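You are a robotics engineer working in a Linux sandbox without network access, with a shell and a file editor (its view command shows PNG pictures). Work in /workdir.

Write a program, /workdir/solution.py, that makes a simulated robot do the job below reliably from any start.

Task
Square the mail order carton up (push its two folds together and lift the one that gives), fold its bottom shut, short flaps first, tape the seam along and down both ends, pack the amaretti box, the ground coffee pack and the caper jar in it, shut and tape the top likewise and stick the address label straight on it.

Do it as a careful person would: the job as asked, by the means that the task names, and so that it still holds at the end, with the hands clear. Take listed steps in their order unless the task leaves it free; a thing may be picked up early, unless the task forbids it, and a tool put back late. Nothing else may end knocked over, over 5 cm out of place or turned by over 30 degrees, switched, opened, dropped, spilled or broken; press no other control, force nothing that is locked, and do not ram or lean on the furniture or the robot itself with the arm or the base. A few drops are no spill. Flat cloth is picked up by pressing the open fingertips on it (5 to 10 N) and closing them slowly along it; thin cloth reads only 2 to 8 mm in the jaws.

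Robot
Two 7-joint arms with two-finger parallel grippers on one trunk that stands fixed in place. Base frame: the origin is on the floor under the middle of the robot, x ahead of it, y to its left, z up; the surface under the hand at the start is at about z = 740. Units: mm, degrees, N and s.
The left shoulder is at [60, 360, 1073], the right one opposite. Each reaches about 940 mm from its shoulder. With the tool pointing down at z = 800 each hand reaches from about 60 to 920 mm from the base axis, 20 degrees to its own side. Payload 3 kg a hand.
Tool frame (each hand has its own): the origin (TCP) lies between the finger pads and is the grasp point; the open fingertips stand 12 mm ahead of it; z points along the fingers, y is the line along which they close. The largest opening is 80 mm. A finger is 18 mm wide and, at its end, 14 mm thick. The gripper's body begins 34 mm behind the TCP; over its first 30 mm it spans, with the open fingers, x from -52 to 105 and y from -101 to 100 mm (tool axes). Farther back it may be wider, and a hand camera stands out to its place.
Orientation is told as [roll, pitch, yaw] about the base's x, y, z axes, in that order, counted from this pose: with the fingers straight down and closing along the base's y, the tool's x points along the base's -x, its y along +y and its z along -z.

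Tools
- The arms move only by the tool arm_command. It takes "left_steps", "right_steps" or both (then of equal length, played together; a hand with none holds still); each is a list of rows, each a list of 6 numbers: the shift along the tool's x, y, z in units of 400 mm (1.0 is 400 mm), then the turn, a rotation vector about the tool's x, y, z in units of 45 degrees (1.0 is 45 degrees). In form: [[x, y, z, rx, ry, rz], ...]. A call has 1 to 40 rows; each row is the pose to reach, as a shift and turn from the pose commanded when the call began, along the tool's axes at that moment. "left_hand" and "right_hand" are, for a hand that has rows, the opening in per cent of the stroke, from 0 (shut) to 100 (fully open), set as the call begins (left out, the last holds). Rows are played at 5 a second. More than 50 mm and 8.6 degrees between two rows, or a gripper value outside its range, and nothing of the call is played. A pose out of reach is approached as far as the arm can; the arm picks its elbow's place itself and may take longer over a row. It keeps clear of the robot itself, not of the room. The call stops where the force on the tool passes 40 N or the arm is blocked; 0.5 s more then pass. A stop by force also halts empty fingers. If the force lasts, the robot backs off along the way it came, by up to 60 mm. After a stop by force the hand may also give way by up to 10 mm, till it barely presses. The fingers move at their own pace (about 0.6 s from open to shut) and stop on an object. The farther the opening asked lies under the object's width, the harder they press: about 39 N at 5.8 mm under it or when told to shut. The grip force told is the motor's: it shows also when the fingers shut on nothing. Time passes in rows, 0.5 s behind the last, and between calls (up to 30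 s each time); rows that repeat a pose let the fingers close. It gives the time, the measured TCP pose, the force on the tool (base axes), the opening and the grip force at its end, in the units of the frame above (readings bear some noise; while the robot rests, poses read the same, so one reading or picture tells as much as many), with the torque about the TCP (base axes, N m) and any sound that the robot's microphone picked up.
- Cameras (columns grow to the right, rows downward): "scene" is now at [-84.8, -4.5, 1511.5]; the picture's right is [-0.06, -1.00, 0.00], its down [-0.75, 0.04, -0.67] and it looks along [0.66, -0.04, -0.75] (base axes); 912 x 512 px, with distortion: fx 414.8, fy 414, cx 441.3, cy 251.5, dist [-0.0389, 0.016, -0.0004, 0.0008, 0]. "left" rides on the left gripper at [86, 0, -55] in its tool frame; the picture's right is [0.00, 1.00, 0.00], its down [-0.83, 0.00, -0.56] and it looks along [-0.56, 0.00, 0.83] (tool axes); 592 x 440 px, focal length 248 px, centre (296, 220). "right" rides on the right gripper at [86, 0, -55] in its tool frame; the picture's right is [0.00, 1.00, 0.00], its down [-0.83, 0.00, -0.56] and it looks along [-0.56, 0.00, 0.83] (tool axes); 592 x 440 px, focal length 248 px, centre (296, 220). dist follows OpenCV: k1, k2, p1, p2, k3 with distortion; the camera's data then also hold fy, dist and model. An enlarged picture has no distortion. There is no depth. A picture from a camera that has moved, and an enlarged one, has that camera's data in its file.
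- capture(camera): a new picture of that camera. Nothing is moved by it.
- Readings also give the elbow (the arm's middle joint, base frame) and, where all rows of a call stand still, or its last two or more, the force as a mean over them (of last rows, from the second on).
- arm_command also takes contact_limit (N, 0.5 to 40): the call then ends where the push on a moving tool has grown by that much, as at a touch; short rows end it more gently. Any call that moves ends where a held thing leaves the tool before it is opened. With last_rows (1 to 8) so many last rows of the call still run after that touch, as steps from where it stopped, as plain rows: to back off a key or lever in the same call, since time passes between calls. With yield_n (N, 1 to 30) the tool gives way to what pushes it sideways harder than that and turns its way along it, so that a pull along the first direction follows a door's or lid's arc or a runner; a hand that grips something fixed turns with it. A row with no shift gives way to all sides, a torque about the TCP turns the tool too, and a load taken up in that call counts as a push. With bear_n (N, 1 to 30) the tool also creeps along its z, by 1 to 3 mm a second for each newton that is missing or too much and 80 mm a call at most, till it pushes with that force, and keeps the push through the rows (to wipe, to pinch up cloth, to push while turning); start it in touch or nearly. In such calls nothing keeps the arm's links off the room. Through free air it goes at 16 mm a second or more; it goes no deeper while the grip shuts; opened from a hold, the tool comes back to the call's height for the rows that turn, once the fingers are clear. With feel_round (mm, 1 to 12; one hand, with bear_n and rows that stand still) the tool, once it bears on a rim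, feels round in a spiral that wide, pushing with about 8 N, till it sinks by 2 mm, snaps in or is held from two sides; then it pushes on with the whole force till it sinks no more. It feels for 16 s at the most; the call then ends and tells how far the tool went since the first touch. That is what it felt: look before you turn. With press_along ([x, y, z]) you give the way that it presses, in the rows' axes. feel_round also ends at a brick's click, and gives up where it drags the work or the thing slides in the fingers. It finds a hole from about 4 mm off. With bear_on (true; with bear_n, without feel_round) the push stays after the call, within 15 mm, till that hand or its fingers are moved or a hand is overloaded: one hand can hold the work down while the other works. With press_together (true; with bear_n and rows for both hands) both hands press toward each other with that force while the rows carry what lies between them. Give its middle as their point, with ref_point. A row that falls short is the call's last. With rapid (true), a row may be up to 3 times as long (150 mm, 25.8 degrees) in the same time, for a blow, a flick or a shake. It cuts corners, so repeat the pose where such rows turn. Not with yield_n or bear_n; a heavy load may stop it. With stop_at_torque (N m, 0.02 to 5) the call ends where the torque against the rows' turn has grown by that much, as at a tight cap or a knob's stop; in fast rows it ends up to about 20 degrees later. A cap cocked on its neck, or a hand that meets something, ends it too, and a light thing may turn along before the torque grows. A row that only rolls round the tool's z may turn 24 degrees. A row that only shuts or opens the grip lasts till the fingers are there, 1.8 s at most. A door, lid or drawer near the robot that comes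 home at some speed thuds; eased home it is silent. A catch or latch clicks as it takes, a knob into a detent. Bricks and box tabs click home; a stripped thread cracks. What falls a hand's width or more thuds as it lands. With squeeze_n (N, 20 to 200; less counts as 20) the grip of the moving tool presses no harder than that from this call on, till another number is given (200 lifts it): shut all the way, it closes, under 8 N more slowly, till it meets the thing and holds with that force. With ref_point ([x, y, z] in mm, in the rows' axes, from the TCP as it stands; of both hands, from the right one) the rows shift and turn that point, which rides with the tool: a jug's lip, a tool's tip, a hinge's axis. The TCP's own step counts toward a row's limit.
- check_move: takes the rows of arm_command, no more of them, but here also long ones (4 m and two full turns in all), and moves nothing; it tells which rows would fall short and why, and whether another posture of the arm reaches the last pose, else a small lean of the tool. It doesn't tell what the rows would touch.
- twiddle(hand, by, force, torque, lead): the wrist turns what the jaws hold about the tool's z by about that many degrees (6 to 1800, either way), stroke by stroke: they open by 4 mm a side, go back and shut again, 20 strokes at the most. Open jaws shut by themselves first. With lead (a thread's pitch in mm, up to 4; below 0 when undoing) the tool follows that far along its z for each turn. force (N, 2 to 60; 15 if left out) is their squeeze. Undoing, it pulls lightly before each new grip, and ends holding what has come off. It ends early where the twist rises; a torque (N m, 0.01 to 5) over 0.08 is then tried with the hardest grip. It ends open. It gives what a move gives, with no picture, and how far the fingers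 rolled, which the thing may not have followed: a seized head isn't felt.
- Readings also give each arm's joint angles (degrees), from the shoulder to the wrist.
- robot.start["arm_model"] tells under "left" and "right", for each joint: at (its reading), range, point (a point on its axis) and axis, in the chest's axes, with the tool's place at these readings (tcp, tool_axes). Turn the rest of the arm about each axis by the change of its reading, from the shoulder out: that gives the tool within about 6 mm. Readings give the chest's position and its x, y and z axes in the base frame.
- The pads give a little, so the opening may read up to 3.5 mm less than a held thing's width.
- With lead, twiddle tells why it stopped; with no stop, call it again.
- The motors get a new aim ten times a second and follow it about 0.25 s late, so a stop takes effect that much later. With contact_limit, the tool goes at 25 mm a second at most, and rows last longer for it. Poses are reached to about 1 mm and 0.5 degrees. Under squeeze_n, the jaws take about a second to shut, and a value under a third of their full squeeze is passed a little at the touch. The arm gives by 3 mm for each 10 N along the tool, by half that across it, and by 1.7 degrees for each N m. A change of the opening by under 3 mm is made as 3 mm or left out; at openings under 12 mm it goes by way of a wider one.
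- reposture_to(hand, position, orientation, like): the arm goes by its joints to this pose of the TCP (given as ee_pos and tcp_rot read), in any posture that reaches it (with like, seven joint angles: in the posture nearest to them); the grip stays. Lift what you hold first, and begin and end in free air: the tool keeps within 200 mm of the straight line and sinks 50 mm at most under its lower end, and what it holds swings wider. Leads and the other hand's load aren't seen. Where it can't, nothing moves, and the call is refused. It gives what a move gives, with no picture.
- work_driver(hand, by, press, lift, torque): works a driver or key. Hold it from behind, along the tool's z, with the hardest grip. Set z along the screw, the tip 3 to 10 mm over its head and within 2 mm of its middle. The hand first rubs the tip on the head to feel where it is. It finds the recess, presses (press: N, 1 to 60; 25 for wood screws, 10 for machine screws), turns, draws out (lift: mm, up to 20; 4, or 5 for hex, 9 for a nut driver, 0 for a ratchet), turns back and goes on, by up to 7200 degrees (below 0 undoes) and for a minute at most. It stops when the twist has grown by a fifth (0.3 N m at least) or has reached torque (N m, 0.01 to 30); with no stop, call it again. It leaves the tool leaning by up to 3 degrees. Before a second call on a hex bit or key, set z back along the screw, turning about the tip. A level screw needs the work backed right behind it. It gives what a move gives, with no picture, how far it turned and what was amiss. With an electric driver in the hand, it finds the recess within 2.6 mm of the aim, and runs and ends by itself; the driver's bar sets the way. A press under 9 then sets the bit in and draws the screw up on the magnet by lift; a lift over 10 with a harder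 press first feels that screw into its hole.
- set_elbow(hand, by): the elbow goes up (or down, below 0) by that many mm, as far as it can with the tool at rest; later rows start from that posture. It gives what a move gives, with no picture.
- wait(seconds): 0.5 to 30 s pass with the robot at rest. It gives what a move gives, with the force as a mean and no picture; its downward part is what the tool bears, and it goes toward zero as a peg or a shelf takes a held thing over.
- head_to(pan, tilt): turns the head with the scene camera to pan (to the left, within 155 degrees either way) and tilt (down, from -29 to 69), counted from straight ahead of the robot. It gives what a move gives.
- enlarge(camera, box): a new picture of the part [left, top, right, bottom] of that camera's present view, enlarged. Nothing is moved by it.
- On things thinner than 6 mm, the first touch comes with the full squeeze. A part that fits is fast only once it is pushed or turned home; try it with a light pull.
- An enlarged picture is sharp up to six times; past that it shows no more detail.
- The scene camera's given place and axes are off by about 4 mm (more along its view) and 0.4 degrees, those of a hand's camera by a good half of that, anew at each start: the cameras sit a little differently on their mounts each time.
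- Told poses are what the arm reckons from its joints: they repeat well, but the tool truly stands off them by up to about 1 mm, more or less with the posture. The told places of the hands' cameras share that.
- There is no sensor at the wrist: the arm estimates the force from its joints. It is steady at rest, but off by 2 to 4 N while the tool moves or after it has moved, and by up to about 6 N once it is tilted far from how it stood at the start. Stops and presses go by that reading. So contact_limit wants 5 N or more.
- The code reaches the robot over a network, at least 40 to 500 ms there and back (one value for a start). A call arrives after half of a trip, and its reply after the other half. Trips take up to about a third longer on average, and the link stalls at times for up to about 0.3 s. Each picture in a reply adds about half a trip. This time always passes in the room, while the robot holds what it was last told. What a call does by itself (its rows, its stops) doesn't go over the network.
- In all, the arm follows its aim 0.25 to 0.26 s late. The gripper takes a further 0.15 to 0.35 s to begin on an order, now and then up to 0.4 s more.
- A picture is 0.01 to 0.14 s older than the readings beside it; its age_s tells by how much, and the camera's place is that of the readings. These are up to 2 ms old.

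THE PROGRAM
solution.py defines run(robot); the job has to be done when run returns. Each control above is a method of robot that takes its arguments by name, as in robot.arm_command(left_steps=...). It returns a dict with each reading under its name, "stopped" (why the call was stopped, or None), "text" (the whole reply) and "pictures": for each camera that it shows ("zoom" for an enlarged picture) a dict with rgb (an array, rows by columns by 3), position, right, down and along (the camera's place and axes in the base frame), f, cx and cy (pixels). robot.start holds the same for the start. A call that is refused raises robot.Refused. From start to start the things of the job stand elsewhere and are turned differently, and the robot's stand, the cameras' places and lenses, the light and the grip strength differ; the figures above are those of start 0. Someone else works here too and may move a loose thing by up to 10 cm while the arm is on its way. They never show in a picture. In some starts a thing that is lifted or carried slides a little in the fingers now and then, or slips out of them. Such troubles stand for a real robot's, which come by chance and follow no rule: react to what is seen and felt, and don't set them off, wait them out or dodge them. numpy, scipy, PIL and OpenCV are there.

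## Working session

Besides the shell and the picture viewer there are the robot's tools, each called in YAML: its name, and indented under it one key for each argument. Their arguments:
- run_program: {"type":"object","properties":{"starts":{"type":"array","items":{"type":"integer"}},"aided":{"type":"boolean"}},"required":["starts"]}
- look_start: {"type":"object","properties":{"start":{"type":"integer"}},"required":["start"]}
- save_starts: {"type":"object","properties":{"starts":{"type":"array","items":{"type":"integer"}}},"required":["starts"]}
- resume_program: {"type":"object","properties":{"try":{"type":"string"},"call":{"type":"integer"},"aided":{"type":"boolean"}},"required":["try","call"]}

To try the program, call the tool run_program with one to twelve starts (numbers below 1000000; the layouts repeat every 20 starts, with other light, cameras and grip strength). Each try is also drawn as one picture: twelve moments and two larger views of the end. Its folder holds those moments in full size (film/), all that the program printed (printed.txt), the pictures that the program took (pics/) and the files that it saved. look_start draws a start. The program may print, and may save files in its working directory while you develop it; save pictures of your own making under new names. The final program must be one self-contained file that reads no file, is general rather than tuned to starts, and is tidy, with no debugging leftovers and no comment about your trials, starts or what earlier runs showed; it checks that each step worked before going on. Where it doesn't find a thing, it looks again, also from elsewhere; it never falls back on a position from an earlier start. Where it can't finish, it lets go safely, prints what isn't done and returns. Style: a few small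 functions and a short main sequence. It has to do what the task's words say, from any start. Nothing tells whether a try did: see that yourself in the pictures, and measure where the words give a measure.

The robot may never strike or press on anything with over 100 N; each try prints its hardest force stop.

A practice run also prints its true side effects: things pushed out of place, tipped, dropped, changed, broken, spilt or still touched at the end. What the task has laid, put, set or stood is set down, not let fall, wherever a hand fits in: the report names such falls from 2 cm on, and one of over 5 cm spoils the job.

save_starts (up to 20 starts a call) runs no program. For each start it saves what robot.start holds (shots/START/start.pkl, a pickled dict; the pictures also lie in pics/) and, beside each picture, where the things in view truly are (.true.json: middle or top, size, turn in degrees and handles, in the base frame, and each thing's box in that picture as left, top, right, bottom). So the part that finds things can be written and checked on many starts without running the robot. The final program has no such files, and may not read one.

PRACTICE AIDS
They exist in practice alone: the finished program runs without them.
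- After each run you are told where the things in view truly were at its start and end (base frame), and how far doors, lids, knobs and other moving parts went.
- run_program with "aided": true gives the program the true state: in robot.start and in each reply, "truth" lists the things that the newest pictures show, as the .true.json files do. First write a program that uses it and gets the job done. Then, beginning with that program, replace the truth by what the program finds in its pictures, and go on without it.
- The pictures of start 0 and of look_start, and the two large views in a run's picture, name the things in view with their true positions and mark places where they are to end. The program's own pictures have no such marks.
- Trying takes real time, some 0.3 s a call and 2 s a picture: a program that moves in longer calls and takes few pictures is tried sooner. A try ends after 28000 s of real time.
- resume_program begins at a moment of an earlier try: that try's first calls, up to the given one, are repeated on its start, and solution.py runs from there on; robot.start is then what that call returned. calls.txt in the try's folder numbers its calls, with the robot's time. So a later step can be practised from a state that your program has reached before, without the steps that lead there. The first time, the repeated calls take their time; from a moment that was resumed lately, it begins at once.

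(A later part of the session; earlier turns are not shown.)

```bash
cd /workdir; sed -n 300,600p src/e_steps.py; cat src/f_main.py; cat dev.py; cat mk.sh lg.sh
```

```text
    """The pose pitched so that the handle's end lies against the hand, and the gun can't swing in the fingers."""
    return pose[0], pose[1] @ turn(Y, -18)


def take_gun(robot, bench):
    def finder(picture):
        return find_gun(picture, within(bench.gun, 300))
    bench.gun = search(finder, "tape gun", robot, RIGHT, bench.gun.moved(-40), 280)
    grasp = propped(bench.gun.pose(*GUN_GRIP))
    robot.move(RIGHT, offset(grasp, 60 * Z), grip=52)
    require(not robot.move(RIGHT, grasp, step=5, contact_limit=12), "something is in the way of the tape gun")
    require(abs(robot.grip(0, RIGHT, squeeze_n=200) - 22) < 4, "the fingers missed the tape gun's handle")
    handle = bench.gun.world(patch((-130, -90), (-20, -12)) + 37 * Z)
    require(robot.picture(RIGHT).shows("red", handle).mean() > 0.5, "the tape gun has been moved")


def return_gun(robot, bench):
    grasp = propped(bench.gun.pose(*GUN_GRIP))
    robot.move(RIGHT, offset(grasp, 250 * Z), offset(grasp, 30 * Z))
    robot.move(RIGHT, grasp, step=4, contact_limit=10)
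    robot.grip(52, RIGHT)
    robot.shift(RIGHT, 60 * Z, step=15)
    robot.rest(RIGHT)


def hold_long_flaps(robot, bench):
    """The left hand straddles the seam and wipes both long flaps down; the right one looks from the side."""
    box, rim = bench.carton, bench.rim
    robot.move(LEFT, box.pose(-70, 0, rim + 130), box.pose(-70, 0, rim + 85), grip=80)
    robot.move(LEFT, box.pose(-70, 0, rim + 56), step=6)
    for fold in range(50, 91, 10):
        out, up = WIDTH - 60 * sin(fold) + 2 * cos(fold), 60 * cos(fold) + 2 * sin(fold) + TIP - 3 * (fold == 90)
        robot.move(LEFT, box.pose(-70, 0, rim + up), step=4, grip=2 * out)
    robot.move(RIGHT, box.pose(30, -170, rim + 190, yaw=90))
    picture = robot.picture(RIGHT)
    seen, _, match = picture.fit(picture.carton_mask(bench.upright), lambda: carton_shape(90, 90, 90, bench.upright), box)
    require(match > 0.75 and distance(seen.xy, box.xy) < 10, "the long flaps did not go down")


class Roller:
    """Leads the gun's roller round the carton: its places are (along, up from the top, the handle's tilt, across)."""

    def __init__(self, robot, box, rim):
        self.robot, self.box, self.top = robot, box, rim + 2
        self.felt = np.zeros(3)  # the carton's offset from where it was seen, in its own axes

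    def pose(self, along, up, tilt, across=0):
        return self.box.pose(*self.felt + (along, across, self.top + up), yaw=-90, roll=90, pitch=-tilt)

    def roll(self, *places, step=4):
        self.robot.move(RIGHT, *[propped(offset(self.pose(*place), tool=ROLLER)) for place in places], step=step)

    def push(self, place, outward):
        """Goes there and tells the carton's push, from the wrist's force and torque together."""
        self.roll(place)
        way = self.box.axes @ outward
        lever = np.cross(self.pose(*place)[0] - self.robot.aim[RIGHT][0], way) / 1000
        force, torque = self.robot.read(RIGHT, "ft_force"), self.robot.read(RIGHT, "ft_torque")
        return (force @ way + 50 * torque @ lever) / (1 + 50 * lever @ lever)

    def press(self, outward, clear, *places):
        """Creeps up to a face from so far off. Then it goes deeper from place to place, till the tape is well pressed on."""
        self.felt += clear * outward
        pushes = []
        while len(pushes) < 4 or pushes[-1] < np.mean(pushes[:3]) + 2:
            require(len(pushes) < 20, "the roller does not meet the carton")
            self.felt -= 1.5 * outward
            pushes.append(self.push(places[0], outward))
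        for place in places:
            self.felt -= np.clip(0.7 * (np.mean(pushes[:3]) + 5.5 - pushes[-1]), 0, 1.5) * outward
            pushes.append(self.push(place, outward))


def run_tape(robot, box, rim):
    """Rolls tape up the far end, along the seam and down the near end, and cuts it."""
    roller = Roller(robot, box, rim)
    robot.shift(RIGHT, 60 * Z, step=10)
    robot.shift(RIGHT, 200 * Z, step=25)
    roller.roll((100, 90, 30, -250), (150, 10, 10, -150), (150, -20, 0, -60), (145, -48, 0), step=30)
    roller.press(X, 17, *[(116, up, 0) for up in (-48, -48, -48, -40, -31, -22, -13)])
    roller.roll((116, 0, 0), (117, 7, 3), (114, 14, 6), (103, 20, 10))
    roller.press(Z, 12, (103, 10, 10), (95, 10, 10))
    roller.roll((70, 10, 10), step=5)
    robot.shift(LEFT, 30 * Z, step=5)
    robot.shift(LEFT, box.axes @ (0, 170, 60), step=25, grip=80)
    roller.roll((-80, 10, 12), step=5)
    robot.move(LEFT, from_side(box, LEFT, 30, 82, rim + 53, 40))
    robot.move(LEFT, from_side(box, LEFT, 30, 52, rim + 18, 40), step=10)
    robot.move(LEFT, from_side(box, LEFT, 30, 52, rim + 1, 40), step=2)
    roller.roll((-116, 10, 11), (-124, 14, 11), (-136, 11, 11), (-136, -4, 15), (-136, -10, 50))
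    roller.press(-X, 19, *[(-122, up, 50) for up in (-9, -9, -9, -17, -25, -33, -41, -49)])
    roller.roll((-122, -50, 42), (-124, -50, 36), (-128, -50, 27))
    robot.shift(RIGHT, box.axes @ (-20, 0, 0), step=4)
    robot.shift(RIGHT, (-10, -70, 20), step=10)
    robot.shift(LEFT, (0, 20, 30), step=8)
    robot.shift(RIGHT, (0, -150, 60))
    robot.rest(LEFT)


def is_taped(robot, bench):
    """Looks at the strip from above and from beyond each end, where it has to be more orange than the wall."""
    sight_carton(robot, bench, short=90, long=90)
    box, rim = bench.carton, bench.rim
    seam, ends = box.world(block(range(-100, 101, 5), (-8, 8), [rim + 4])), []
    covered = robot.picture(RIGHT).shows("tape", seam)
    for end, yaw in ((-1, 0), (1, 180)):
        robot.move(RIGHT, box.pose(end * 110, 0, rim + 150, yaw))
        picture = robot.picture(RIGHT)
        covered |= picture.shows("tape", seam)
        strip, wall = (picture.tones_at(box.world(block([end * 115], (-out, out), rim - np.arange(12, 32, 2)))) for out in (8, 45))
        ends.append((strip - wall) @ (1, -1, 0) > 0.2)
    return min(part.mean() for part in (covered, *ends)) > 0.8


def tape_seam(robot, bench):
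    sight_carton(robot, bench, short=90, long=40)
    robot.rest(RIGHT)
    hold_long_flaps(robot, bench)
    take_gun(robot, bench)
    try:
        run_tape(robot, bench.carton, bench.rim)
    except Trouble:
        robot.shift(RIGHT, (0, -150, 120), step=20)
        raise
    finally:
        return_gun(robot, bench)
    require(is_taped(robot, bench), "the tape does not cover the seam and both ends")


def tape_bottom(robot, bench):
    tape_seam(robot, bench)


def tape_top(robot, bench):
    tape_seam(robot, bench)


# ---------------------------------------------------------------- turning over and packing

def quarter_turn(robot, box, grasp, heights, axes):
    """Squeezes the carton between the hands at grasp (along, up, from its middle) and tips it away from the robot."""
    def squeeze(hand, angle, clear, lift):
        tipped = box.axes @ turn(Y, angle)
        middle = box.world((0, 0, heights[0] * cos(angle) + heights[1] * sin(angle) + lift))
        return middle + tipped @ (grasp[0], SIDE[hand] * (91.8 + clear), grasp[1]), tipped @ axes[hand]

    robot.both(squeeze, (0, 40, 30), grip=40)
    robot.both(squeeze, (0, 8, 0), step=20)
    robot.both(squeeze, (0, -4, 0), (0, -4, 12), step=3)
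    robot.both(squeeze, *[(angle, -4, 12) for angle in range(5, 91, 5)], step=20)
    require((robot.read(LEFT, "ft_force") - robot.read(RIGHT, "ft_force"))[1] > 10, "the carton slipped from between the hands")
    robot.both(squeeze, (90, -4, 1), (90, 10, 1), step=3)
    robot.both(squeeze, (90, 40, 30), step=25)


def turn_over(robot, bench):
    sight_carton(robot, bench, short=90, long=90)
    box, origin = bench.carton, Place(0, 0)
    robot.both(lambda hand: from_side(box, hand, -68, 170, 290, 40), ())
    quarter_turn(robot, box, (-68, 75), (94.7, 114), {hand: from_side(origin, hand, 0, 0, 0, 82)[1] for hand in SIDE})
    axes = {hand: turn(Y, -90) @ from_side(origin, hand, 0, 0, 0, 78)[1] @ turn(Z, 180) for hand in SIDE}
    quarter_turn(robot, box, (-15.5, 68), (114, 94.7), axes)
    robot.both(lambda hand: (box.world((30, SIDE[hand] * 170, 230)), robot.aim[hand][1]), ())
    robot.both(lambda hand: box.pose(0, SIDE[hand] * 230, 300), ())
    robot.rest(LEFT)
    bench.upright = True


PACKING = {  # where each goes (along, across, the hand's yaw), the TCP's height there, and where it is lowered
    "amaretti box": ((-57, 15, -180), 77, -40),
    "ground coffee pack": ((60, 15, 0), 77, 52),
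    "caper jar": ((3, -41, -90), 69, 3),
}


def is_packed(robot, bench, name):
    """Looks into the carton for one of the goods that was last held over it."""
    box, (colour, size) = bench.carton, GOODS[name]
    along, across, _ = box.local(bench.goods[name].world(0 * Z))
    if abs(along) > LENGTH or abs(across) > WIDTH:
        return False
    robot.move(LEFT, box.pose(along, across, CARRY, PACKING[name][0][2]))
    floor = box.world(block(range(-100, 101, 4), range(-64, 65, 4), [size[2] + 7]))
    return robot.picture(LEFT).shows(colour, floor).sum() * 4 ** 2 > 0.2 * size[0] * size[1]


def pack_good(robot, bench, name):
    (along, across, yaw), low, entry = PACKING[name]
    sight_carton(robot, bench, long=-52)
    robot.rest(RIGHT)
    box = bench.carton
    if not is_packed(robot, bench, name):
        grasp, _ = pick_good(robot, bench, name, LEFT, boxed=True)
        carry_good(robot, bench, name, LEFT, within_reach(LEFT, grasp, CARRY).pose(0, 0, CARRY),
                   *[box.pose(entry, across + out, up, yaw) for out, up in ((150, CARRY), (0, CARRY), (0, 185))])
        carry_good(robot, bench, name, LEFT, box.pose(entry, across, 110, yaw), box.pose(along, across, 95, yaw),
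                   box.pose(along, across, low, yaw), step=6)
        robot.grip(robot.read(LEFT, "opening") + 9, LEFT, bear_n=12)
        robot.shift(LEFT, 60 * Z, step=12)
        require(is_packed(robot, bench, name), f"the {name} is not in the carton")
    robot.rest(LEFT)
    del bench.goods[name]


def pack_goods(robot, bench):
    for name in list(bench.goods):
        attempt(pack_good, robot, bench, name)


# ---------------------------------------------------------------- the label

def clear_the_feeder(robot, bench):
    """Pushes the carton to the right as far as the hand needs to get at the label."""
    sight_carton(robot, bench, short=90, long=90)
    box = bench.carton
    for shift in range(0, 200, 10):
        points = box.moved(0, -shift).world(patch((-114, 114), (-78, 78)))
        if min(gap(points, bench.label, (-235, -57), (-50, 50)), gap(points, bench.label, (-150, -57), (-115, 0))) > 10:
            break
    if shift:
        robot.rest(RIGHT)
        robot.move(LEFT, from_side(box, LEFT, 0, 110, 200, 25), grip=80)
        robot.move(LEFT, from_side(box, LEFT, 0, 100, 90, 25), step=20)
        robot.move(LEFT, from_side(box, LEFT, 0, 87 - shift, 90, 25), from_side(box, LEFT, 0, 105 - shift, 95, 25), step=8)
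        robot.rest(LEFT)
        bench.carton = box.moved(0, -shift)
        sight_carton(robot, bench, short=90, long=90)


def peel_label(robot, bench):
    def finder(picture):
        return find_label(picture, within(bench.label, 200))
    bench.label = search(finder, "label", robot, RIGHT, bench.label.moved(-40), 270)

    def pinch(along, up):
        return bench.label.pose(along, 0, up, yaw=90, pitch=-55)

    robot.move(RIGHT, bench.carton.pose(-60, -60, 320, yaw=90), pinch(-125, 260), pinch(-115, 150), grip=30)
    robot.move(RIGHT, pinch(-85, 95), step=15)
    robot.move(RIGHT, pinch(-55, 77), step=4)
    robot.move(RIGHT, pinch(-52, 85), step=3, grip=16)
    robot.move(RIGHT, pinch(-47, 93), step=3)
    robot.grip(0, RIGHT, squeeze_n=20)
    robot.move(RIGHT, pinch(-65, 100), pinch(-85, 125), pinch(-85, 160), step=5)
    robot.move(RIGHT, pinch(-85, 250), step=15)


def lay_label(robot, box):
    """Lays the label lengthwise on the right half of the top, from its far end, and presses it on."""
    top = WALL + 2

    def held(along, up):
        return box.pose(along, -36, top + up, yaw=90, pitch=-30)

    def press(along):
        robot.move(LEFT, from_side(box, LEFT, along, -31, top + 25, 35), step=20)
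        robot.move(LEFT, from_side(box, LEFT, along, -31, top + 2, 35), step=3)

    robot.move(RIGHT, held(10, 140), step=25)
    robot.move(RIGHT, held(10, 103), held(2, 92), held(-12, 77), held(-26, 58), held(-35, 42), held(-40, 30), step=4)
    robot.move(LEFT, from_side(box, LEFT, 45, 180, 260, 35), from_side(box, LEFT, 45, 60, 190, 35), grip=0)
    press(40)
    robot.grip(16, RIGHT)
    robot.move(RIGHT, held(-56, 30), step=3)
    with suppress(OutOfReach):
        robot.move(RIGHT, held(-85, 55), step=8)
        robot.move(RIGHT, box.pose(-85, -90, 270, yaw=90), step=25)
    robot.rest(RIGHT)
    for along in (0, -40):
        robot.shift(LEFT, 25 * Z, step=8)
        press(along)
    robot.shift(LEFT, 25 * Z, step=8)
    robot.rest(LEFT)


def label_on_carton(robot, box):
    robot.move(RIGHT, box.pose(0, -36, 330))
    return find_label(robot.picture(RIGHT), within(box, 90), WALL + 4)


def stick_label(robot, bench):
    if label_on_carton(robot, bench.carton) is None:
        clear_the_feeder(robot, bench)
        peel_label(robot, bench)
        lay_label(robot, bench.carton)
    label = label_on_carton(robot, bench.carton)
    robot.rest(RIGHT)
    require(label is not None and abs(wrap(label.yaw - bench.carton.yaw, 180)) < 8, "the label is not straight on the carton")


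# ---------------------------------------------------------------- the job

STEPS = (make_room, open_carton, stand_carton_up, square_carton, turn_carton_to_spot, fold_short_bottom_flaps,
         fold_long_bottom_flaps, tape_bottom, turn_over, splay_top, pack_goods, fold_top, tape_top, stick_label)


def attempt(step, robot, *arguments):
    """Does a step; after a trouble, the hands let go and it begins again with a new look."""
    for tries_left in (2, 1, 0):
        try:
            return step(robot, *arguments)
        except Trouble as trouble:
            print(f"{step.__name__}: {trouble}")
            robot.let_go()
            require(tries_left, trouble)


def run(controls):
    robot, to_do = Robot(controls), list(STEPS)
    try:
        bench = attempt(survey, robot)
        while to_do:
            attempt(to_do[0], robot, bench)
            to_do.pop(0)
    except Trouble:
        print("Not done:", ", ".join(step.__name__.replace("_", " ") for step in to_do))


# ================================================================ development overlay
import json as _json, pickle as _pickle, time as _time, traceback as _tb
np.set_printoptions(precision=1, suppress=True, linewidth=200)
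_log = open('log.txt', 'w')
def _p(*a): print(*a, file=_log, flush=True)
class _Spy:
    def __init__(s, c):
        s.c = c; s.start = c.start; s.n = 0; s.T = {}; s.pics = {}; s.Refused = c.Refused; s.note(c.start); s.n = CALL0; s.last = c.start
    def note(s, r):
        s.n += 1
        if r.get('pictures'):
            s.now = {t['name'].replace('mail order carton ', ''): t for t in r.get('truth') or []}
            s.T.update(s.now); s.pics[s.n] = s.now
        return r
    def __getattr__(s, name):
        def call(**kw):
            r = s.note(getattr(s.c, name)(**kw))
            if name in ('arm_command', 'wait', 'reposture_to'):
                s.last = r
                hs = [h for h in SIDE if h + '_steps' in kw or h == kw.get('hand')] or list(SIDE)
                fr = [f for f in _tb.extract_stack()[:-1] if f.name not in ('call', 'play', 'move', 'shift', 'both', 'grip', 'force', 'roll', 'carry_good', 'push', '_play', 'press')][-1]
                _p('[%d] %s:%d t=%.0f' % (s.n, fr.name + '-REPOSTURE' * (name == 'reposture_to'), fr.lineno, r['clock']), ' | '.join('%s p%s r%s F%s T%s o%.1f g%d e%d' % (h[0], np.array(r[h + '_ee_pos']), np.array(r[h + '_tcp_rot']).round().astype(int), np.array(r[h + '_ft_force']), (100 * np.array(r[h + '_ft_torque'])).round().astype(int), r[h + '_opening'], r[h + '_finger_force'], r[h + '_elbow'][2]) for h in hs), np.round(r[hs[0] + '_joint angles']).astype(int) if fr.name == 'rest' else '', r['text'].split('clock:')[0].strip()[:200])
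            elif name in ('capture', 'enlarge'):
                _p('[%d] picture %s' % (s.n, kw['camera']), s.carton(s.now), s.gun(s.now))
                d = dict(list(r['pictures'].values())[-1] if name == 'enlarge' else r['pictures'][kw['camera']]); f = 'p%03d_%s' % (s.n, kw['camera'])
                cv2.imwrite(f + '.png', d.pop('rgb')[:, :, 2::-1]); _json.dump(d, open(f + '.json', 'w'), default=lambda v: np.asarray(v).tolist())
            return r
        return call
    def gun(s, T):
        t = T.get('red tape gun')
        return 'gun%s y%d t%d h%s' % (t['centre'], t['yaw'], t['tilt'], t['handles'][0]) if t and t['centre'][2] > 775 else ''
    def carton(s, T):
        o = ['%s=%d' % (''.join(w[0] for w in n.split()), t['now']) for n, t in sorted(T.items()) if 'now' in t]
        if 'left wall' in T and 'right wall' in T:
            a, b = (np.array(T[k]['centre']) for k in ('left wall', 'right wall')); d = a - b
            o.append('C%s yaw %.1f' % ((a + b) / 2, wrap(np.degrees(np.arctan2(d[1], d[0])), 180, 45)))
        elif 'inside' in T: o.append('I%s %s' % (T['inside']['top'], T['inside']['yaw']))
        return ' '.join(o)
_fit = Picture.fit
_search = search
def search(finder, what, robot, hand, near, up):
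    found = _search(finder, what, robot, hand, near, up)
    t = robot.controls.now.get({'label': 'address label', 'tape gun': 'red tape gun', 'flat carton': 'mail order carton'}.get(what, what))
    p = found[0] if isinstance(found, tuple) else found
    e = ''
    if t:
        q = Place(*t['centre'][:2], t['yaw']).moved(75 * (what == 'flat carton')); e = 'err %.1f %.1f %.1f' % (p.x - q.x, p.y - q.y, wrap(p.yaw - q.yaw, 90))
    _p('   saw %s (%.1f %.1f %.1f)' % (what, p.x, p.y, p.yaw), found[1] if isinstance(found, tuple) else '', e, 'match %.2f' % Picture.last_match)
    return found
def _fit2(s, *a, **k):
    r = _fit(s, *a, **k); Picture.last_match = r[2]; Picture.last = r[0]; return r
Picture.fit = _fit2
def run(controls):
    spy = _Spy(controls); robot = Robot(spy); t0 = _time.time(); names = [s.__name__ for s in STEPS]; name = 'survey'
    try:
        if FROM:
            d = _pickle.load(open('/workdir/runs/%s/after_%s.pkl' % (FROM[0], FROM[1]), 'rb'))
            P = lambda v: Place(*v) if isinstance(v, tuple) else {k: P(x) for k, x in v.items()} if isinstance(v, dict) else v
            robot.camera_error = d.pop('camera_error', robot.camera_error)
            bench = Bench(**{k: P(v) for k, v in d.items()})
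        else: bench = attempt(survey, robot); _p('camera error', robot.camera_error[RIGHT], 'front', bench.front, 'spot', choose_spot(bench))
        for step in STEPS[names.index(FROM[1]) + 1 if FROM else 0:]:
            name = step.__name__; _p('==', name)
            DO(step, robot, bench)
            U = lambda v: (v.x, v.y, v.yaw) if isinstance(v, Place) else {k: U(x) for k, x in v.items()} if isinstance(v, dict) else v
            _pickle.dump({'camera_error': robot.camera_error, **{k: U(v) for k, v in vars(bench).items()}}, open('after_%s.pkl' % name, 'wb'))
            _p('-- done', name, 'at call', spy.n)
            if name == UNTIL: break
        print('reached', name, 'call', spy.n)
    except Exception as e:
        _p(_tb.format_exc()); print('FAILED in', name, 'call', spy.n, repr(e)[:200])
        try: robot.picture('scene')
        except Exception: pass
    _json.dump(spy.pics, open('truth.json', 'w'))
    print('clock', spy.last['clock'], 'real %.0f s' % (_time.time() - t0))
def DO(step, robot, bench): attempt(step, robot, bench) if RETRY else step(robot, bench)
RETRY = True
_let_go = Robot.let_go
def _lg(s):
    _p('!! TROUBLE', _tb.format_exc().strip().split('\n')[-1][:200]); s.picture('scene'); _let_go(s)
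Robot.let_go = _lg
_share = Picture.shows
def _sh(s, c, p):
    v = _share(s, c, p); _p('   shows %s %.2f (%d)' % (c, v.mean(), v.sum())); return v
Picture.shows = _sh
_hold = hold_long_flaps
def hold_long_flaps(robot, bench):
    try: _hold(robot, bench)
    finally: _p('   held at (%.1f %.1f %.1f) match %.2f' % (Picture.last.x, Picture.last.y, Picture.last.yaw, Picture.last_match))
_push = Roller.push
def _pu(s, place, outward):
    v = _push(s, place, outward); _p('   push %.1f at' % v, place, s.felt); return v
Roller.push = _pu
#!/bin/bash
# mk.sh [until] [from_run after_step]: builds solution.py with the dev overlay
cd /workdir; cat src/[a-f]_*.py > main.py; cat main.py dev.py > solution.py
echo "UNTIL='${1:-}'" >> solution.py
if [ -n "$2" ]; then C=$(grep -- "-- done $3 at" runs/$2/log.txt | awk '{print $NF}'); echo "FROM=('$2','$3'); CALL0=$C" >> solution.py; echo "resume $2 call $C"; else echo "FROM=None; CALL0=0" >> solution.py; fi
[ -f extra.py ] && cat extra.py >> solution.py
python3 -m py_compile solution.py
#!/bin/bash
# lg.sh run [from_step] [to_step]: compact log
sed -n "/^== ${2:-}/,/^-- done ${3:-zzz}/p" /workdir/runs/$1*/log.txt | grep -v " rest:\| search:" | sed 's/  */ /g; s/\[ /[/g; s/ \]/]/g; s/\. / /g; s/\.\]/]/g; s/ t=[0-9]*//; s/the commanded pose.*//' | cut -c1-230
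```

```bash
cd /workdir; ./lg.sh 065_start1 open_carton zzz | head -40; echo; ./lg.sh 065_start6 open_carton stand_carton_up | head -40
```

```text
== open_carton
[86] picture right bbf=0 btf=0 bw=178 fbf=0 ftf=0 lbf=0 ltf=0 lw=2 I[540.0, -209.0, 818.0] -120.0 
 saw flat carton (549.3 -295.3 60.3) err 3.8 3.6 0.3 match 0.98
[87] open_carton:779 l p[652.5 -114.7 826.9] r[0 -10 -120] F[-0.5 -1 0.6] T[29 -4 1] o61.5 g0 e1185 | r p[446.8 -474.3 832.7] r[0 -10 60] F[-0.5 1.2 -0.4] T[-18 -14 -22] o60.6 g0 e1316 
[88] open_carton:780 l p[653.3 -114.9 770.4] r[0 -10 -120] F[-2.7 -1.2 2.6] T[23 -31 14] o61.5 g0 e1149 | r p[447.1 -474.6 776] r[0 -10 60] F[-1.6 0.4 1.2] T[5 -3 -4] o60.6 g0 e1287 
[89] open_carton:781 l p[648.3 -124.6 753.8] r[0 -9 -120] F[7.5 15.5 6.6] T[28 -16 -20] o61.5 g0 e1136 | r p[455 -462.1 776] r[0 -9 60] F[-10.1 -15.3 1.7] T[-15 -22 15] o60.6 g0 e1285 
[90] open_carton:782 l p[645.3 -127.9 753.7] r[0 -10 -120] F[5.5 15 5.1] T[30 -20 -9] o61.5 g0 e1136 | r p[465.4 -443.6 841.5] r[0 -10 60] F[-5.8 -11.3 5.2] T[-15 18 0] o60.6 g0 e1318 
[91] open_carton:783 l p[645.2 -128.1 753.7] r[0 -10 -120] F[5.8 14.6 3.2] T[13 -49 -2] o61.5 g0 e1136 | r p[465.3 -443.8 841.5] r[0 -10 60] F[-5.9 -11.8 5.7] T[-13 20 0] o60.6 g0 e1318 
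[92] open_carton:792 l p[642.3 -130.8 755.1] r[0 -24 -120] F[-0.5 2.1 5.7] T[24 -21 -7] o61.5 g0 e1136 | r p[487.8 -408.4 885.3] r[0 -10 60] F[-2.5 -2.8 4.5] T[-8 5 -6] o60.6 g0 e1326 
!! TROUBLE <run_path>.Trouble: the arm was stopped: stopped in row 22 (right hand): the force on the tool passed its limit at 64 N (the readings are from after the stop); 
[93] picture scene bbf=0 btf=0 bw=118 fbf=0 ftf=0 lbf=0 ltf=0 lw=61 rbf=0 rw=61 C[561.5 -270 809.5] yaw 60.2 
[94] let_go:458 l p[642.2 -130.8 755.4] r[0 -24 -120] F[0.1 -0.4 1.8] T[20 -16 2] o73.4 g0 e1137 
[95] let_go:459 l p[651.1 -115.5 810.7] r[0 -24 -120] F[0.9 -0.9 -0.6] T[19 9 4] o73.4 g0 e1175 
[96] let_go:458 r p[487.8 -408.5 885.2] r[0 -10 60] F[-0.3 -0.4 0.2] T[-11 -7 -6] o72.5 g0 e1327 
[97] let_go:459 r p[482.9 -415.9 944.5] r[0 -10 60] F[-0.6 0.9 -0.6] T[-9 -15 -14] o72.5 g0 e1326 
[100] rest-REPOSTURE:451 r p[450.1 -559.6 1099.3] r[0 0 0] F[-0.5 0.6 0.2] T[-21 3 -7] o72.5 g0 e1393 [3 -23 -28 136 -11 65 -18] 
[102] picture right bbf=0 btf=0 bw=146 fbf=0 ftf=0 lbf=0 ltf=0 lw=33 rbf=0 rw=33 C[551 -286 785.5] yaw 60.4 
[104] picture right bbf=0 btf=0 bw=146 fbf=0 lbf=0 ltf=0 lw=33 rbf=0 rw=33 C[551 -286 785.5] yaw 60.4 
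[106] picture right bbf=0 btf=0 bw=146 fbf=0 ftf=0 lbf=0 ltf=0 lw=33 rbf=0 rw=33 C[551 -286 785.5] yaw 60.4 
[108] picture right bbf=0 btf=0 bw=146 ftf=0 ltf=0 lw=33 rbf=0 rtf=0 rw=33 C[551 -286 785.5] yaw 60.4 
[110] picture right bbf=0 btf=0 bw=146 fbf=0 ftf=0 lbf=0 ltf=0 lw=33 rbf=0 rw=33 C[551 -286 785.5] yaw 60.4 
!! TROUBLE <run_path>.Trouble: the flat carton is not to be seen
[111] picture scene bbf=0 btf=0 bw=146 fbf=0 ftf=0 lbf=0 ltf=0 lw=33 rbf=0 I[539.0, -207.0, 818.0] -120.0 
[112] let_go:458 l p[449.6 418.9 1099.1] r[0 0 0] F[-1.3 -1.5 2.7] T[23 -11 2] o80.0 g0 e1387 
[113] let_go:459 l p[449.5 419 1159.1] r[0 0 0] F[-0.7 -0.3 1] T[11 9 1] o80.0 g0 e1384 
[114] let_go:458 r p[599.3 -295.6 1110.3] r[0 0 0] F[-0.7 -0.2 0.1] T[-8 -10 -2] o80.0 g0 e1392 
[115] let_go:459 r p[598.8 -295.8 1170.8] r[0 0 0] F[0.5 0.9 -0.1] T[-14 3 -5] o80.0 g0 e1393 
[119] picture right bbf=0 btf=0 bw=146 fbf=0 ftf=0 lbf=0 ltf=0 lw=33 rbf=0 I[539.0, -207.0, 818.0] -120.0 
[121] picture right bbf=0 btf=0 bw=146 fbf=0 ftf=0 lbf=0 ltf=0 lw=33 rbf=0 I[539.0, -207.0, 818.0] -120.0 
[123] picture right bbf=0 btf=0 bw=146 fbf=0 ftf=0 lbf=0 ltf=0 lw=33 rbf=0 I[539.0, -207.0, 818.0] -120.0 
[125] picture right bbf=0 btf=0 bw=146 ftf=0 ltf=0 lw=33 rbf=0 rtf=0 rw=33 C[551 -286 785.5] yaw 60.4 
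[127] picture right bbf=0 btf=0 bw=146 fbf=0 ftf=0 lbf=0 ltf=0 lw=33 rbf=0 I[539.0, -207.0, 818.0] -120.0 
!! TROUBLE <run_path>.Trouble: the flat carton is not to be seen
[128] picture scene bbf=0 btf=0 bw=146 fbf=0 ftf=0 lbf=0 ltf=0 lw=33 rbf=0 I[539.0, -207.0, 818.0] -120.0 
[129] let_go:458 l p[449.6 418.7 1099.1] r[0 0 0] F[-1.6 -1.3 1.6] T[25 -13 7] o80.0 g0 e1388 
[130] let_go:459 l p[450 419.2 1158.8] r[0 0 0] F[-1.6 -1.4 0.5] T[35 -27 -6] o80.0 g0 e1385 
[131] let_go:458 r p[599.4 -296.4 1110.9] r[0 0 0] F[-0.9 0.1 0.5] T[-6 -6 -26] o80.0 g0 e1392 
[132] let_go:459 r p[599.3 -296 1170.4] r[0 0 0] F[-0.2 0.5 -0.8] T[-10 5 -27] o80.0 g0 e1394 
Traceback (most recent call last):
 File "solution.py", line 1276, in attempt

== open_carton
[33] picture right bbf=0 btf=0 bw=178 fbf=0 ftf=0 lbf=0 ltf=0 lw=2 I[511.0, -138.0, 818.0] -94.0 
 saw flat carton (556.0 -217.2 86.4) err 0.3 -1.3 0.4 match 0.98
[34] open_carton:779 l p[568.4 -10.8 828] r[0 -10 -94] F[1.1 0.7 -0.4] T[-17 5 -13] o58.9 g0 e1294 | r p[543.6 -423.3 832.7] r[0 -10 87] F[0.1 0.6 -1.1] T[-7 -6 14] o60.1 g0 e1353 
[35] open_carton:780 l p[568.3 -11.6 771.3] r[0 -10 -94] F[0.6 0.2 1.9] T[-8 7 -18] o58.9 g0 e1261 | r p[543.6 -422.2 776.5] r[0 -10 87] F[-0.7 0.2 -0.7] T[-2 -18 17] o60.1 g0 e1323 
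[36] open_carton:781 l p[569.7 -21.5 754.9] r[0 -9 -93] F[-0.8 19.3 8.3] T[53 18 -36] o58.9 g0 e1247 | r p[544.6 -408.8 777.6] r[0 -10 86] F[-1.1 -19.7 0] T[-22 4 29] o60.1 g0 e1324 
[37] open_carton:782 l p[569.1 -26 755.5] r[0 -9 -94] F[2.5 13.5 7.8] T[89 10 -13] o58.9 g0 e1246 | r p[546.6 -387.5 842.8] r[0 -10 86] F[-0.6 -10.5 3.8] T[-11 12 5] o60.1 g0 e1358 
[38] open_carton:783 l p[569.1 -26 755.3] r[0 -9 -94] F[2.1 13.4 7.4] T[80 -14 -10] o58.9 g0 e1246 | r p[546.5 -387.4 842.8] r[0 -10 86] F[-0.8 -10.7 4.3] T[-10 12 5] o60.1 g0 e1358 
[39] open_carton:792 l p[573.8 -28 772.6] r[2 -19 -94] F[0.9 0.6 2.4] T[7 3 -13] o58.9 g0 e1251 | r p[551 -344.9 895.3] r[0 -11 87] F[1.4 1.7 -1.1] T[-8 15 16] o60.1 g0 e1375 
!! TROUBLE <run_path>.Trouble: the arm was stopped: stopped in row 22 (right hand): the force on the tool passed its limit at 45 N (the readings are from after the stop); 
[40] picture scene bbf=0 btf=0 bw=138 fbf=0 ftf=0 lbf=0 ltf=0 lw=41 rbf=0 I[510.0, -143.0, 818.0] -93.0 
[41] let_go:458 l p[571.6 -30.4 774.6] r[2 -19 -94] F[0.3 -0.1 -0.6] T[2 11 -11] o71.0 g0 e1251 
[42] let_go:459 l p[571 -14.1 830.2] r[2 -20 -94] F[1.3 -0.1 -0.7] T[-31 33 -12] o71.0 g0 e1289 
[43] let_go:458 r p[549.6 -347.3 896.8] r[0 -11 87] F[0 0.2 -0.5] T[-22 -8 14] o71.9 g0 e1376 
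[44] let_go:459 r p[549.3 -355.8 956] r[0 -11 87] F[-0.1 -0.5 -1] T[-9 -12 19] o71.9 g0 e1389 
[48] picture right bbf=0 btf=0 bw=138 fbf=0 ftf=0 lbf=0 ltf=0 lw=41 rbf=0 I[510.0, -143.0, 818.0] -93.0 
[50] picture right bbf=0 btf=0 bw=138 fbf=0 ftf=0 lbf=0 ltf=0 lw=41 rbf=0 I[510.0, -143.0, 818.0] -93.0 
[52] picture right bbf=0 btf=0 bw=138 fbf=0 ftf=0 lbf=0 ltf=0 lw=41 rbf=0 I[510.0, -143.0, 818.0] -93.0 
[54] picture right bbf=0 btf=0 bw=138 fbf=0 lbf=0 ltf=0 lw=41 rbf=0 rtf=0 rw=41 C[557 -202 793.5] yaw 87.4 
[56] picture right bbf=0 btf=0 bw=138 fbf=0 ftf=0 lbf=0 ltf=0 lw=41 rbf=0 I[510.0, -143.0, 818.0] -93.0 
 saw flat carton (600.4 -224.5 90.3) err 44.3 -3.6 3.3 match 0.96
[57] open_carton:779 l p[599 -18.9 827.9] r[0 -10 -90] F[1.1 0.6 0.5] T[-19 19 -15] o60.1 g0 e1268 | r p[601.1 -430.5 832.4] r[0 -10 90] F[0 -0.1 -1.5] T[3 -13 16] o60.1 g0 e1330 
[58] open_carton:780 l p[598.5 -19.1 772] r[0 -10 -90] F[0.3 -2 2.9] T[8 10 -25] o60.1 g0 e1236 | r p[601.8 -430.2 775.7] r[0 -10 90] F[1 0.2 0.1] T[-9 4 20] o60.1 g0 e1300 
[59] open_carton:781 l p[600.3 -35.4 755.2] r[0 -9 -90] F[1.7 3.6 6.3] T[48 26 -24] o60.1 g0 e1219 | r p[601.5 -408.6 776.5] r[0 -10 90] F[-0.3 -1.6 0.6] T[6 -8 14] o60.1 g0 e1303 
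[60] open_carton:782 l p[599.8 -30.8 755.3] r[0 -9 -90] F[0.8 -4.6 6.1] T[69 14 -10] o60.1 g0 e1221 | r p[600.9 -391.3 839.8] r[0 -10 90] F[-0.9 -0.3 -1.5] T[-2 -10 -9] o60.1 g0 e1337 
[61] open_carton:783 l p[599.8 -30.8 755.4] r[0 -9 -90] F[0.7 -4.4 6.2] T[71 13 -11] o60.1 g0 e1221 | r p[600.9 -391.4 839.8] r[0 -10 90] F[-0.8 -0.3 -1.3] T[-2 -9 -9] o60.1 g0 e1337 
[62] open_carton:786 l p[597.8 -21.6 755.3] r[0 -9 -91] F[0.1 -10.3 5.1] T[93 -1 -81] o60.1 g0 e1225 | r p[601.4 -430.7 762.9] r[0 -10 90] F[0 0 -1.3] T[-22 1 12] o60.1 g0 e1293 
[63] open_carton:787 l p[600.4 -7.3 1053.9] r[0 -10 -90] F[1 -1.1 0.8] T[11 6 -13] o60.1 g0 e1349 | r p[601.8 -441.2 1063.2] r[0 -10 90] F[0.5 0.6 -0.7] T[-13 -6 5] o60.1 g0 e1387 
[66] picture right bbf=0 btf=0 bw=153 fbf=0 ftf=0 lbf=0 ltf=0 lw=26 rbf=0 I[511.0, -151.0, 818.0] -91.0 
 saw flat carton (583.6 -235.6 90.0) err 23.9 -8.6 1.0 match 0.95
[67] open_carton:779 l p[583.9 -29.5 828.3] r[0 -10 -90] F[0.6 -0.1 1] T[7 17 -8] o60.1 g0 e1269 | r p[583.5 -441.7 831.9] r[0 -10 90] F[-1 -0.1 -1.1] T[2 -21 -7] o60.1 g0 e1337 
[68] open_carton:780 l p[583.1 -29.7 770.8] r[0 -10 -90] F[0.5 0.2 0.1] T[-18 16 -3] o60.1 g0 e1238 | r p[583.2 -441.7 774.8] r[0 -10 90] F[0.5 -0.3 -1] T[-11 11 14] o60.1 g0 e1308 
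[69] open_carton:781 l p[584.6 -39.3 754.9] r[0 -9 -90] F[-2.1 21.8 8.6] T[26 18 -63] o60.1 g1 e1222 | r p[586 -426.6 781.5] r[0 -12 90] F[2.5 -12.8 8.9] T[103 16 12] o60.1 g0 e1310 
[70] open_carton:782 l p[584.4 -41.1 755.2] r[0 -9 -90] F[1.8 2.2 4.6] T[30 5 -37] o60.1 g0 e1223 | r p[581.3 -393.7 832.4] r[0 -8 90] F[0.4 -0.4 -1.8] T[-17 -2 10] o60.1 g0 e1340 
[71] open_carton:783 l p[584.4 -41.1 755.3] r[0 -9 -90] F[1.8 2 4.7] T[31 4 -37] o60.1 g0 e1223 | r p[581.2 -393.7 832.2] r[0 -8 90] F[0.5 -0.3 -1.9] T[-16 -1 11] o60.1 g0 e1341 
[72] open_carton:786 l p[583 -31 755.6] r[0 -9 -90] F[1 -2.6 4.8] T[38 7 -22] o60.1 g0 e1228 | r p[583.6 -441.1 762.9] r[0 -10 90] F[0 0.8 -0.1] T[-4 3 9] o60.1 g0 e1300 
[73] open_carton:787 l p[583.9 -18.2 1053] r[0 -10 -90] F[1 0.6 0] T[-20 18 -11] o60.1 g0 e1352 | r p[583.8 -452.3 1062.6] r[0 -10 90] F[-0.4 1.6 -1.4] T[-9 1 25] o60.1 g0 e1390 
[76] picture right bbf=0 btf=0 bw=154 fbf=0 ftf=0 lbf=0 ltf=0 lw=25 rbf=0 I[511.0, -163.0, 818.0] -91.0 
 saw flat carton (568.5 -246.4 90.1) err 9.8 -7.5 1.1 match 0.94
[77] open_carton:779 l p[567.8 -40.9 827.7] r[0 -10 -90] F[2.3 -0.8 -0.7] T[-14 29 -17] o60.1 g0 e1273 | r p[568.5 -452.4 831.2] r[0 -10 90] F[0.2 0 -0.3] T[-17 -3 23] o60.1 g0 e1342 
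```

```bash
cd /workdir; ./lg.sh 065_start4 open_carton open_carton | head -20; echo; ./lg.sh 065_start5 open_carton open_carton | head -20; echo; ./lg.sh 065_start4 pack_goods zzz | head -50
```

```text
== open_carton
[61] picture right bbf=0 btf=0 bw=178 fbf=0 ftf=0 lbf=0 ltf=0 lw=2 I[450.0, -135.0, 818.0] -64.0 
 saw flat carton (528.8 -180.9 115.3) err 1.9 0.5 -0.7 match 0.98
[62] open_carton:779 l p[440.6 5.5 829.2] r[0 -10 -65] F[0.7 1 -0.9] T[12 5 -20] o59.2 g0 e1345 | r p[617.4 -366.6 832.7] r[0 -10 115] F[0.1 -0.9 0.7] T[9 -3 0] o59.8 g0 e1322 
[63] open_carton:780 l p[440.1 5.4 771.8] r[0 -10 -65] F[0 -0.6 -0.7] T[-4 -4 -18] o59.2 g0 e1312 | r p[617.7 -366 776.1] r[0 -10 115] F[0.4 0.5 0.7] T[-7 2 7] o59.8 g0 e1294 
[64] open_carton:781 l p[445.8 -5.2 754.3] r[0 -9 -65] F[-9.5 21.5 6.5] T[7 -14 -39] o59.2 g0 e1296 | r p[612.2 -356 779.1] r[0 -10 115] F[8.4 -16.5 0.4] T[-24 -2 16] o59.8 g0 e1298 
[65] open_carton:782 l p[443.5 -1.5 753.8] r[0 -10 -65] F[-4.7 13.3 1.6] T[-15 31 -27] o59.2 g0 e1297 | r p[600 -328.8 842.7] r[0 -10 115] F[6 -13.3 7.2] T[-5 0 -3] o59.8 g0 e1336 
[66] open_carton:783 l p[443.5 -1.5 753.8] r[0 -10 -65] F[-5.1 13.3 1.6] T[1 4 -20] o59.2 g0 e1297 | r p[600 -328.7 842.8] r[0 -10 115] F[6 -13.3 6.8] T[-5 1 -3] o59.8 g0 e1336 
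[67] open_carton:792 l p[444.7 -3.4 758.2] r[0 -15 -64] F[-1.7 5.2 8.4] T[-16 -7 -30] o59.2 g0 e1296 | r p[596.8 -321.2 855.3] r[0 -10 116] F[6.1 -10.6 12.1] T[-28 15 13] o59.8 g0 e1342 
[68] open_carton:793 l p[439.4 7.6 754.5] r[0 -11 -64] F[0.2 0.6 -0.3] T[3 -10 -13] o59.2 g0 e1300 | r p[602 -334.7 838.9] r[0 -11 116] F[-1.1 2.2 -0.3] T[-27 -11 3] o59.8 g0 e1333 
[69] open_carton:794 l p[435.2 15.9 874] r[0 -11 -64] F[1.8 0.3 -0.2] T[-10 17 -32] o59.2 g0 e1367 | r p[609.5 -351 962.3] r[0 -10 116] F[0.5 0.2 -0.5] T[-5 -6 6] o59.8 g0 e1369 
[72] picture right bbf=0 btf=0 bw=146 fbf=0 ftf=0 lbf=0 ltf=0 lw=33 I[447.0, -131.0, 818.0] -64.0 
 saw carton (519.6 -164.0 115.3) [35.7] match 0.98
-- done open_carton at call 72

== open_carton
[55] picture right bbf=0 btf=0 bw=178 fbf=0 ftf=0 lbf=0 ltf=0 lw=2 I[500.0, -60.0, 818.0] -89.0 
 saw flat carton (551.7 -133.5 91.2) err 0.4 0.5 0.2 match 0.98
[56] open_carton:779 l p[547 71.9 830.4] r[0 -10 -89] F[0 0.7 0.5] T[-15 -6 11] o60.0 g0 e1324 | r p[556 -339.9 833.5] r[0 -10 91] F[0.1 -0.8 1.6] T[5 -2 4] o60.0 g0 e1350 
[57] open_carton:780 l p[547.1 71.4 773.1] r[0 -10 -89] F[-0.9 -0.1 0.2] T[13 -27 -9] o60.0 g0 e1293 | r p[556.9 -339.4 777] r[0 -10 91] F[2.1 0.7 1.1] T[-9 25 5] o60.0 g0 e1321 
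[58] open_carton:781 l p[549.5 61 755.2] r[0 -10 -89] F[-2.8 21.1 3.7] T[16 -24 -12] o60.0 g0 e1277 | r p[556.9 -326.8 779] r[0 -9 91] F[-0.9 -20.7 3.5] T[-20 -3 20] o60.0 g0 e1323 
[59] open_carton:782 l p[548.1 61.9 754.7] r[0 -10 -89] F[-0.9 4.8 0.8] T[12 -18 -13] o60.0 g0 e1278 | r p[555.5 -302 841] r[0 -10 91] F[0.9 -5.2 4.2] T[3 5 3] o60.0 g0 e1354 
[60] open_carton:783 l p[548.2 61.9 754.7] r[0 -10 -89] F[-1.1 4.8 1.5] T[11 -7 -13] o60.0 g0 e1278 | r p[556.3 -301.5 841.5] r[0 -10 91] F[1.6 -5.7 1.8] T[23 10 -2] o60.0 g0 e1354 
[61] open_carton:792 l p[547.3 62.2 755.2] r[0 -14 -89] F[-1.2 5.6 2] T[21 -22 3] o60.0 g0 e1276 | r p[556.2 -292.9 853.1] r[0 -10 91] F[-0.7 -2.7 6.5] T[-9 -1 8] o60.0 g0 e1359 
[62] open_carton:793 l p[547.4 74.2 755.1] r[0 -11 -89] F[-0.6 0.1 0.6] T[-5 -9 -11] o60.0 g0 e1281 | r p[555.6 -312.1 843] r[0 -10 91] F[1.8 0.6 1.9] T[-2 17 21] o60.0 g0 e1354 
[63] open_carton:794 l p[547.2 83.7 874.9] r[0 -11 -89] F[0.6 -0.1 -0.4] T[-6 0 -8] o60.0 g0 e1346 | r p[556.1 -321.7 962.5] r[0 -10 91] F[-0.4 1.4 0.5] T[-10 0 5] o60.0 g0 e1389 
[66] picture right bbf=0 btf=0 bw=149 fbf=0 ftf=0 lbf=0 ltf=0 lw=30 I[500.0, -61.0, 818.0] -89.0 
 saw carton (551.0 -122.7 91.2) [30] match 0.98
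-- done open_carton at call 66

== pack_goods
[255] picture right bbf=90 btf=-53 bw=92 fbf=90 ftf=-53 lbf=90 ltf=1 lw=87 rtf=0 rw=87 C[531.5 -158.5 797] yaw 19.1 
 saw carton (535.0 -159.5 19.0) [92.4 0 -75.7] match 0.98
[257] rest-REPOSTURE:451 r p[450 -560.7 1100] r[0 0 0] F[1 1.4 -0.3] T[-11 19 -6] o40.1 g0 e1391 [3 -23 -28 136 -12 65 -18] 
[259] picture left btf=-53 fbf=90 ftf=-53 ltf=1 lw=87 rbf=90 rtf=0 rw=87 C[531.5 -158.5 797] yaw 19.1 
 saw amaretti box (459.9 158.1 -0.1) err 2.9 -1.9 -0.1 match 0.96
[260] pick_good:692 l p[459.5 159.4 869.8] r[0 0 0] F[0.6 -0.1 -0.1] T[0 9 -2] o68.0 g0 e1379 
[261] picture left fbf=90 ftf=-53 lbf=90 ltf=1 lw=87 rbf=90 rtf=0 rw=87 C[531.5 -158.5 797] yaw 19.1 
[262] pick_good:699 l p[462 160.5 834.9] r[0 0 -1] F[-0.1 -0.1 -0.7] T[7 5 -14] o68.0 g0 e1367 
[263] pick_good:700 l p[462 160.6 785.4] r[0 0 -1] F[0.1 0 -0.3] T[-1 2 -8] o68.0 g0 e1343 
[264] pick_good:701 l p[462 160.5 785.7] r[0 0 -1] F[-0.2 0.3 -0.3] T[-4 1 -5] o50.0 g18 e1343 
[265] pick_good:702 l p[461.8 160.4 815.5] r[0 0 -1] F[0.4 0.3 -2.9] T[-7 -14 -30] o50.0 g18 e1359 
[266] pack_good:1169 l p[446.5 18.3 969.4] r[0 0 -129] F[1 0.6 -0.2] T[-15 10 -4] o29.9 g0 e1385 
!! TROUBLE <run_path>.Trouble: the arm was stopped: stopped in row 21 (left hand): the held thing left the tool; 
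[267] picture scene btf=-53 fbf=90 ftf=-53 lbf=90 ltf=1 lw=87 rbf=90 rtf=0 rw=87 C[531.5 -158.5 797] yaw 19.1 
[268] let_go:458 l p[446.4 18.1 969.5] r[0 0 -130] F[0.9 0.9 0.3] T[-11 1 -3] o42.2 g0 e1385 
[269] let_go:459 l p[446.8 18.4 1029.7] r[0 0 -130] F[-0.5 0.3 -0.9] T[-17 -9 -18] o42.2 g0 e1392 
[270] let_go:458 r p[449.8 -560.5 1100.1] r[0 0 0] F[0.8 1.3 -1.4] T[-8 6 -6] o52.0 g0 e1391 
[271] let_go:459 r p[449.2 -560.6 1160.2] r[0 0 0] F[-0.6 1.1 -2.4] T[-13 -13 -23] o52.0 g0 e1391 
[275] picture right bbf=90 btf=-53 bw=92 fbf=90 ftf=-53 lbf=90 ltf=1 lw=87 rtf=0 rw=87 C[531.5 -158.5 797] yaw 19.1 
 saw carton (535.0 -159.5 19.2) [92.4 0.6 -73.7] match 0.98
[278] picture left btf=-53 fbf=90 ftf=-53 lbf=90 ltf=1 lw=87 rbf=90 rtf=0 rw=87 C[531.5 -158.5 797] yaw 19.1 
 saw amaretti box (454.5 32.3 60.7) err 2.5 -2.7 -0.3 match 0.95
[279] pick_good:692 l p[454.2 32.3 869.4] r[0 0 -119] F[0.3 -0.9 0] T[21 7 -7] o68.3 g0 e1360 
[280] picture left bbf=90 fbf=90 ftf=-53 lbf=90 ltf=1 lw=87 rbf=90 rtf=0 rw=87 C[531.5 -158.5 797] yaw 19.1 
[281] pick_good:699 l p[447.1 32.8 836.3] r[0 0 -119] F[1.5 0.2 1.5] T[3 -15 5] o68.3 g0 e1348 
[282] pick_good:700 l p[447.3 32.6 785.8] r[0 0 -119] F[-0.2 0.5 -0.8] T[11 -2 -15] o68.3 g0 e1322 
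[283] pick_good:701 l p[447.3 32.8 786.3] r[0 0 -119] F[0.1 0.7 -0.7] T[10 2 -20] o50.0 g18 e1323 
[284] pick_good:702 l p[446.5 33.2 815.5] r[0 0 -119] F[0.3 1.4 -3.5] T[-21 -16 -8] o50.0 g18 e1339 
[285] pack_good:1169 l p[491.8 -159.7 926.4] r[0 0 -161] F[-0.1 -0.2 -1.2] T[10 -21 -1] o50.0 g18 e1297 
[286] pack_good:1171 l p[477.9 -166.3 832.9] r[-1 1 -161] F[-0.4 1.5 27] T[96 43 -12] o48.6 g16 e1260 
!! TROUBLE <run_path>.OutOfReach: a pose is out of reach
[287] picture scene bbf=90 btf=-51 bw=92 fbf=90 ftf=-61 lbf=89 ltf=1 lw=87 rbf=89 rw=87 C[514.5 -193.5 809] yaw 16.3 
[288] let_go:458 l p[477.8 -166.4 833] r[-1 1 -161] F[0.6 0.1 0] T[-4 15 -18] o49.3 g0 e1260 
[289] let_go:459 l p[476.4 -163.4 876.5] r[0 0 -161] F[-0.1 0.8 -3.4] T[-14 1 -29] o49.3 g0 e1283 
[290] let_go:458 r p[450.1 -559.8 1100.3] r[0 0 0] F[0.5 1 -0.8] T[-5 9 -5] o63.9 g0 e1393 
[291] let_go:459 r p[449.8 -559.7 1160.5] r[0 0 0] F[0.8 -0.1 -0.8] T[8 9 -16] o63.9 g0 e1392 
[295] picture right bbf=90 btf=-51 bw=92 fbf=90 ftf=-60 ltf=1 lw=87 rw=87 C[426 457.5 1075] yaw -2.8 
[297] picture right bbf=90 btf=-51 bw=92 fbf=90 ftf=-60 ltf=1 lw=87 rw=87 C[426.5 457.5 1075] yaw -2.8 
[299] picture right bbf=90 btf=-51 bw=92 fbf=90 ftf=-60 ltf=1 lw=87 rw=87 C[426 457 1075] yaw -2.6 
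[301] picture right bbf=90 btf=-51 bw=92 fbf=90 ftf=-60 ltf=1 lw=88 rw=88 C[426 457.5 1075] yaw -2.8 
[303] picture right bbf=90 btf=-51 bw=92 fbf=90 ftf=-60 ltf=1 lw=88 rw=88 C[426.5 457 1074.5] yaw -2.6 
!! TROUBLE <run_path>.Trouble: the carton is not to be seen
[304] picture scene bbf=90 btf=-51 bw=91 fbf=90 ftf=-60 lbf=89 ltf=1 lw=88 rtf=0 rw=88 C[426.5 457 1074.5] yaw -2.6 
[305] let_go:458 l p[450.4 419.7 1099.7] r[0 0 0] F[1 0.3 -3.6] T[-1 12 -20] o50.3 g0 e1390 
[306] let_go:459 l p[449.8 419.8 1160.2] r[0 0 0] F[0.2 0.3 -3.9] T[-13 -4 -17] o50.3 g0 e1387 
[307] let_go:458 r p[575 -159.2 1137.5] r[0 0 0] F[0.1 1 -0.1] T[-14 -1 -21] o76.2 g0 e1391 
[308] let_go:459 r p[574.1 -159.2 1197.1] r[0 0 0] F[-0.2 1.6 -0.3] T[-14 0 -18] o76.2 g0 e1392 
!! TROUBLE <run_path>.Trouble: the carton is not to be seen
[311] picture scene bbf=90 btf=-51 bw=91 fbf=90 ftf=-59 lbf=89 ltf=1 lw=88 rtf=0 rw=88 C[426 457.5 1074.5] yaw -2.3 
```

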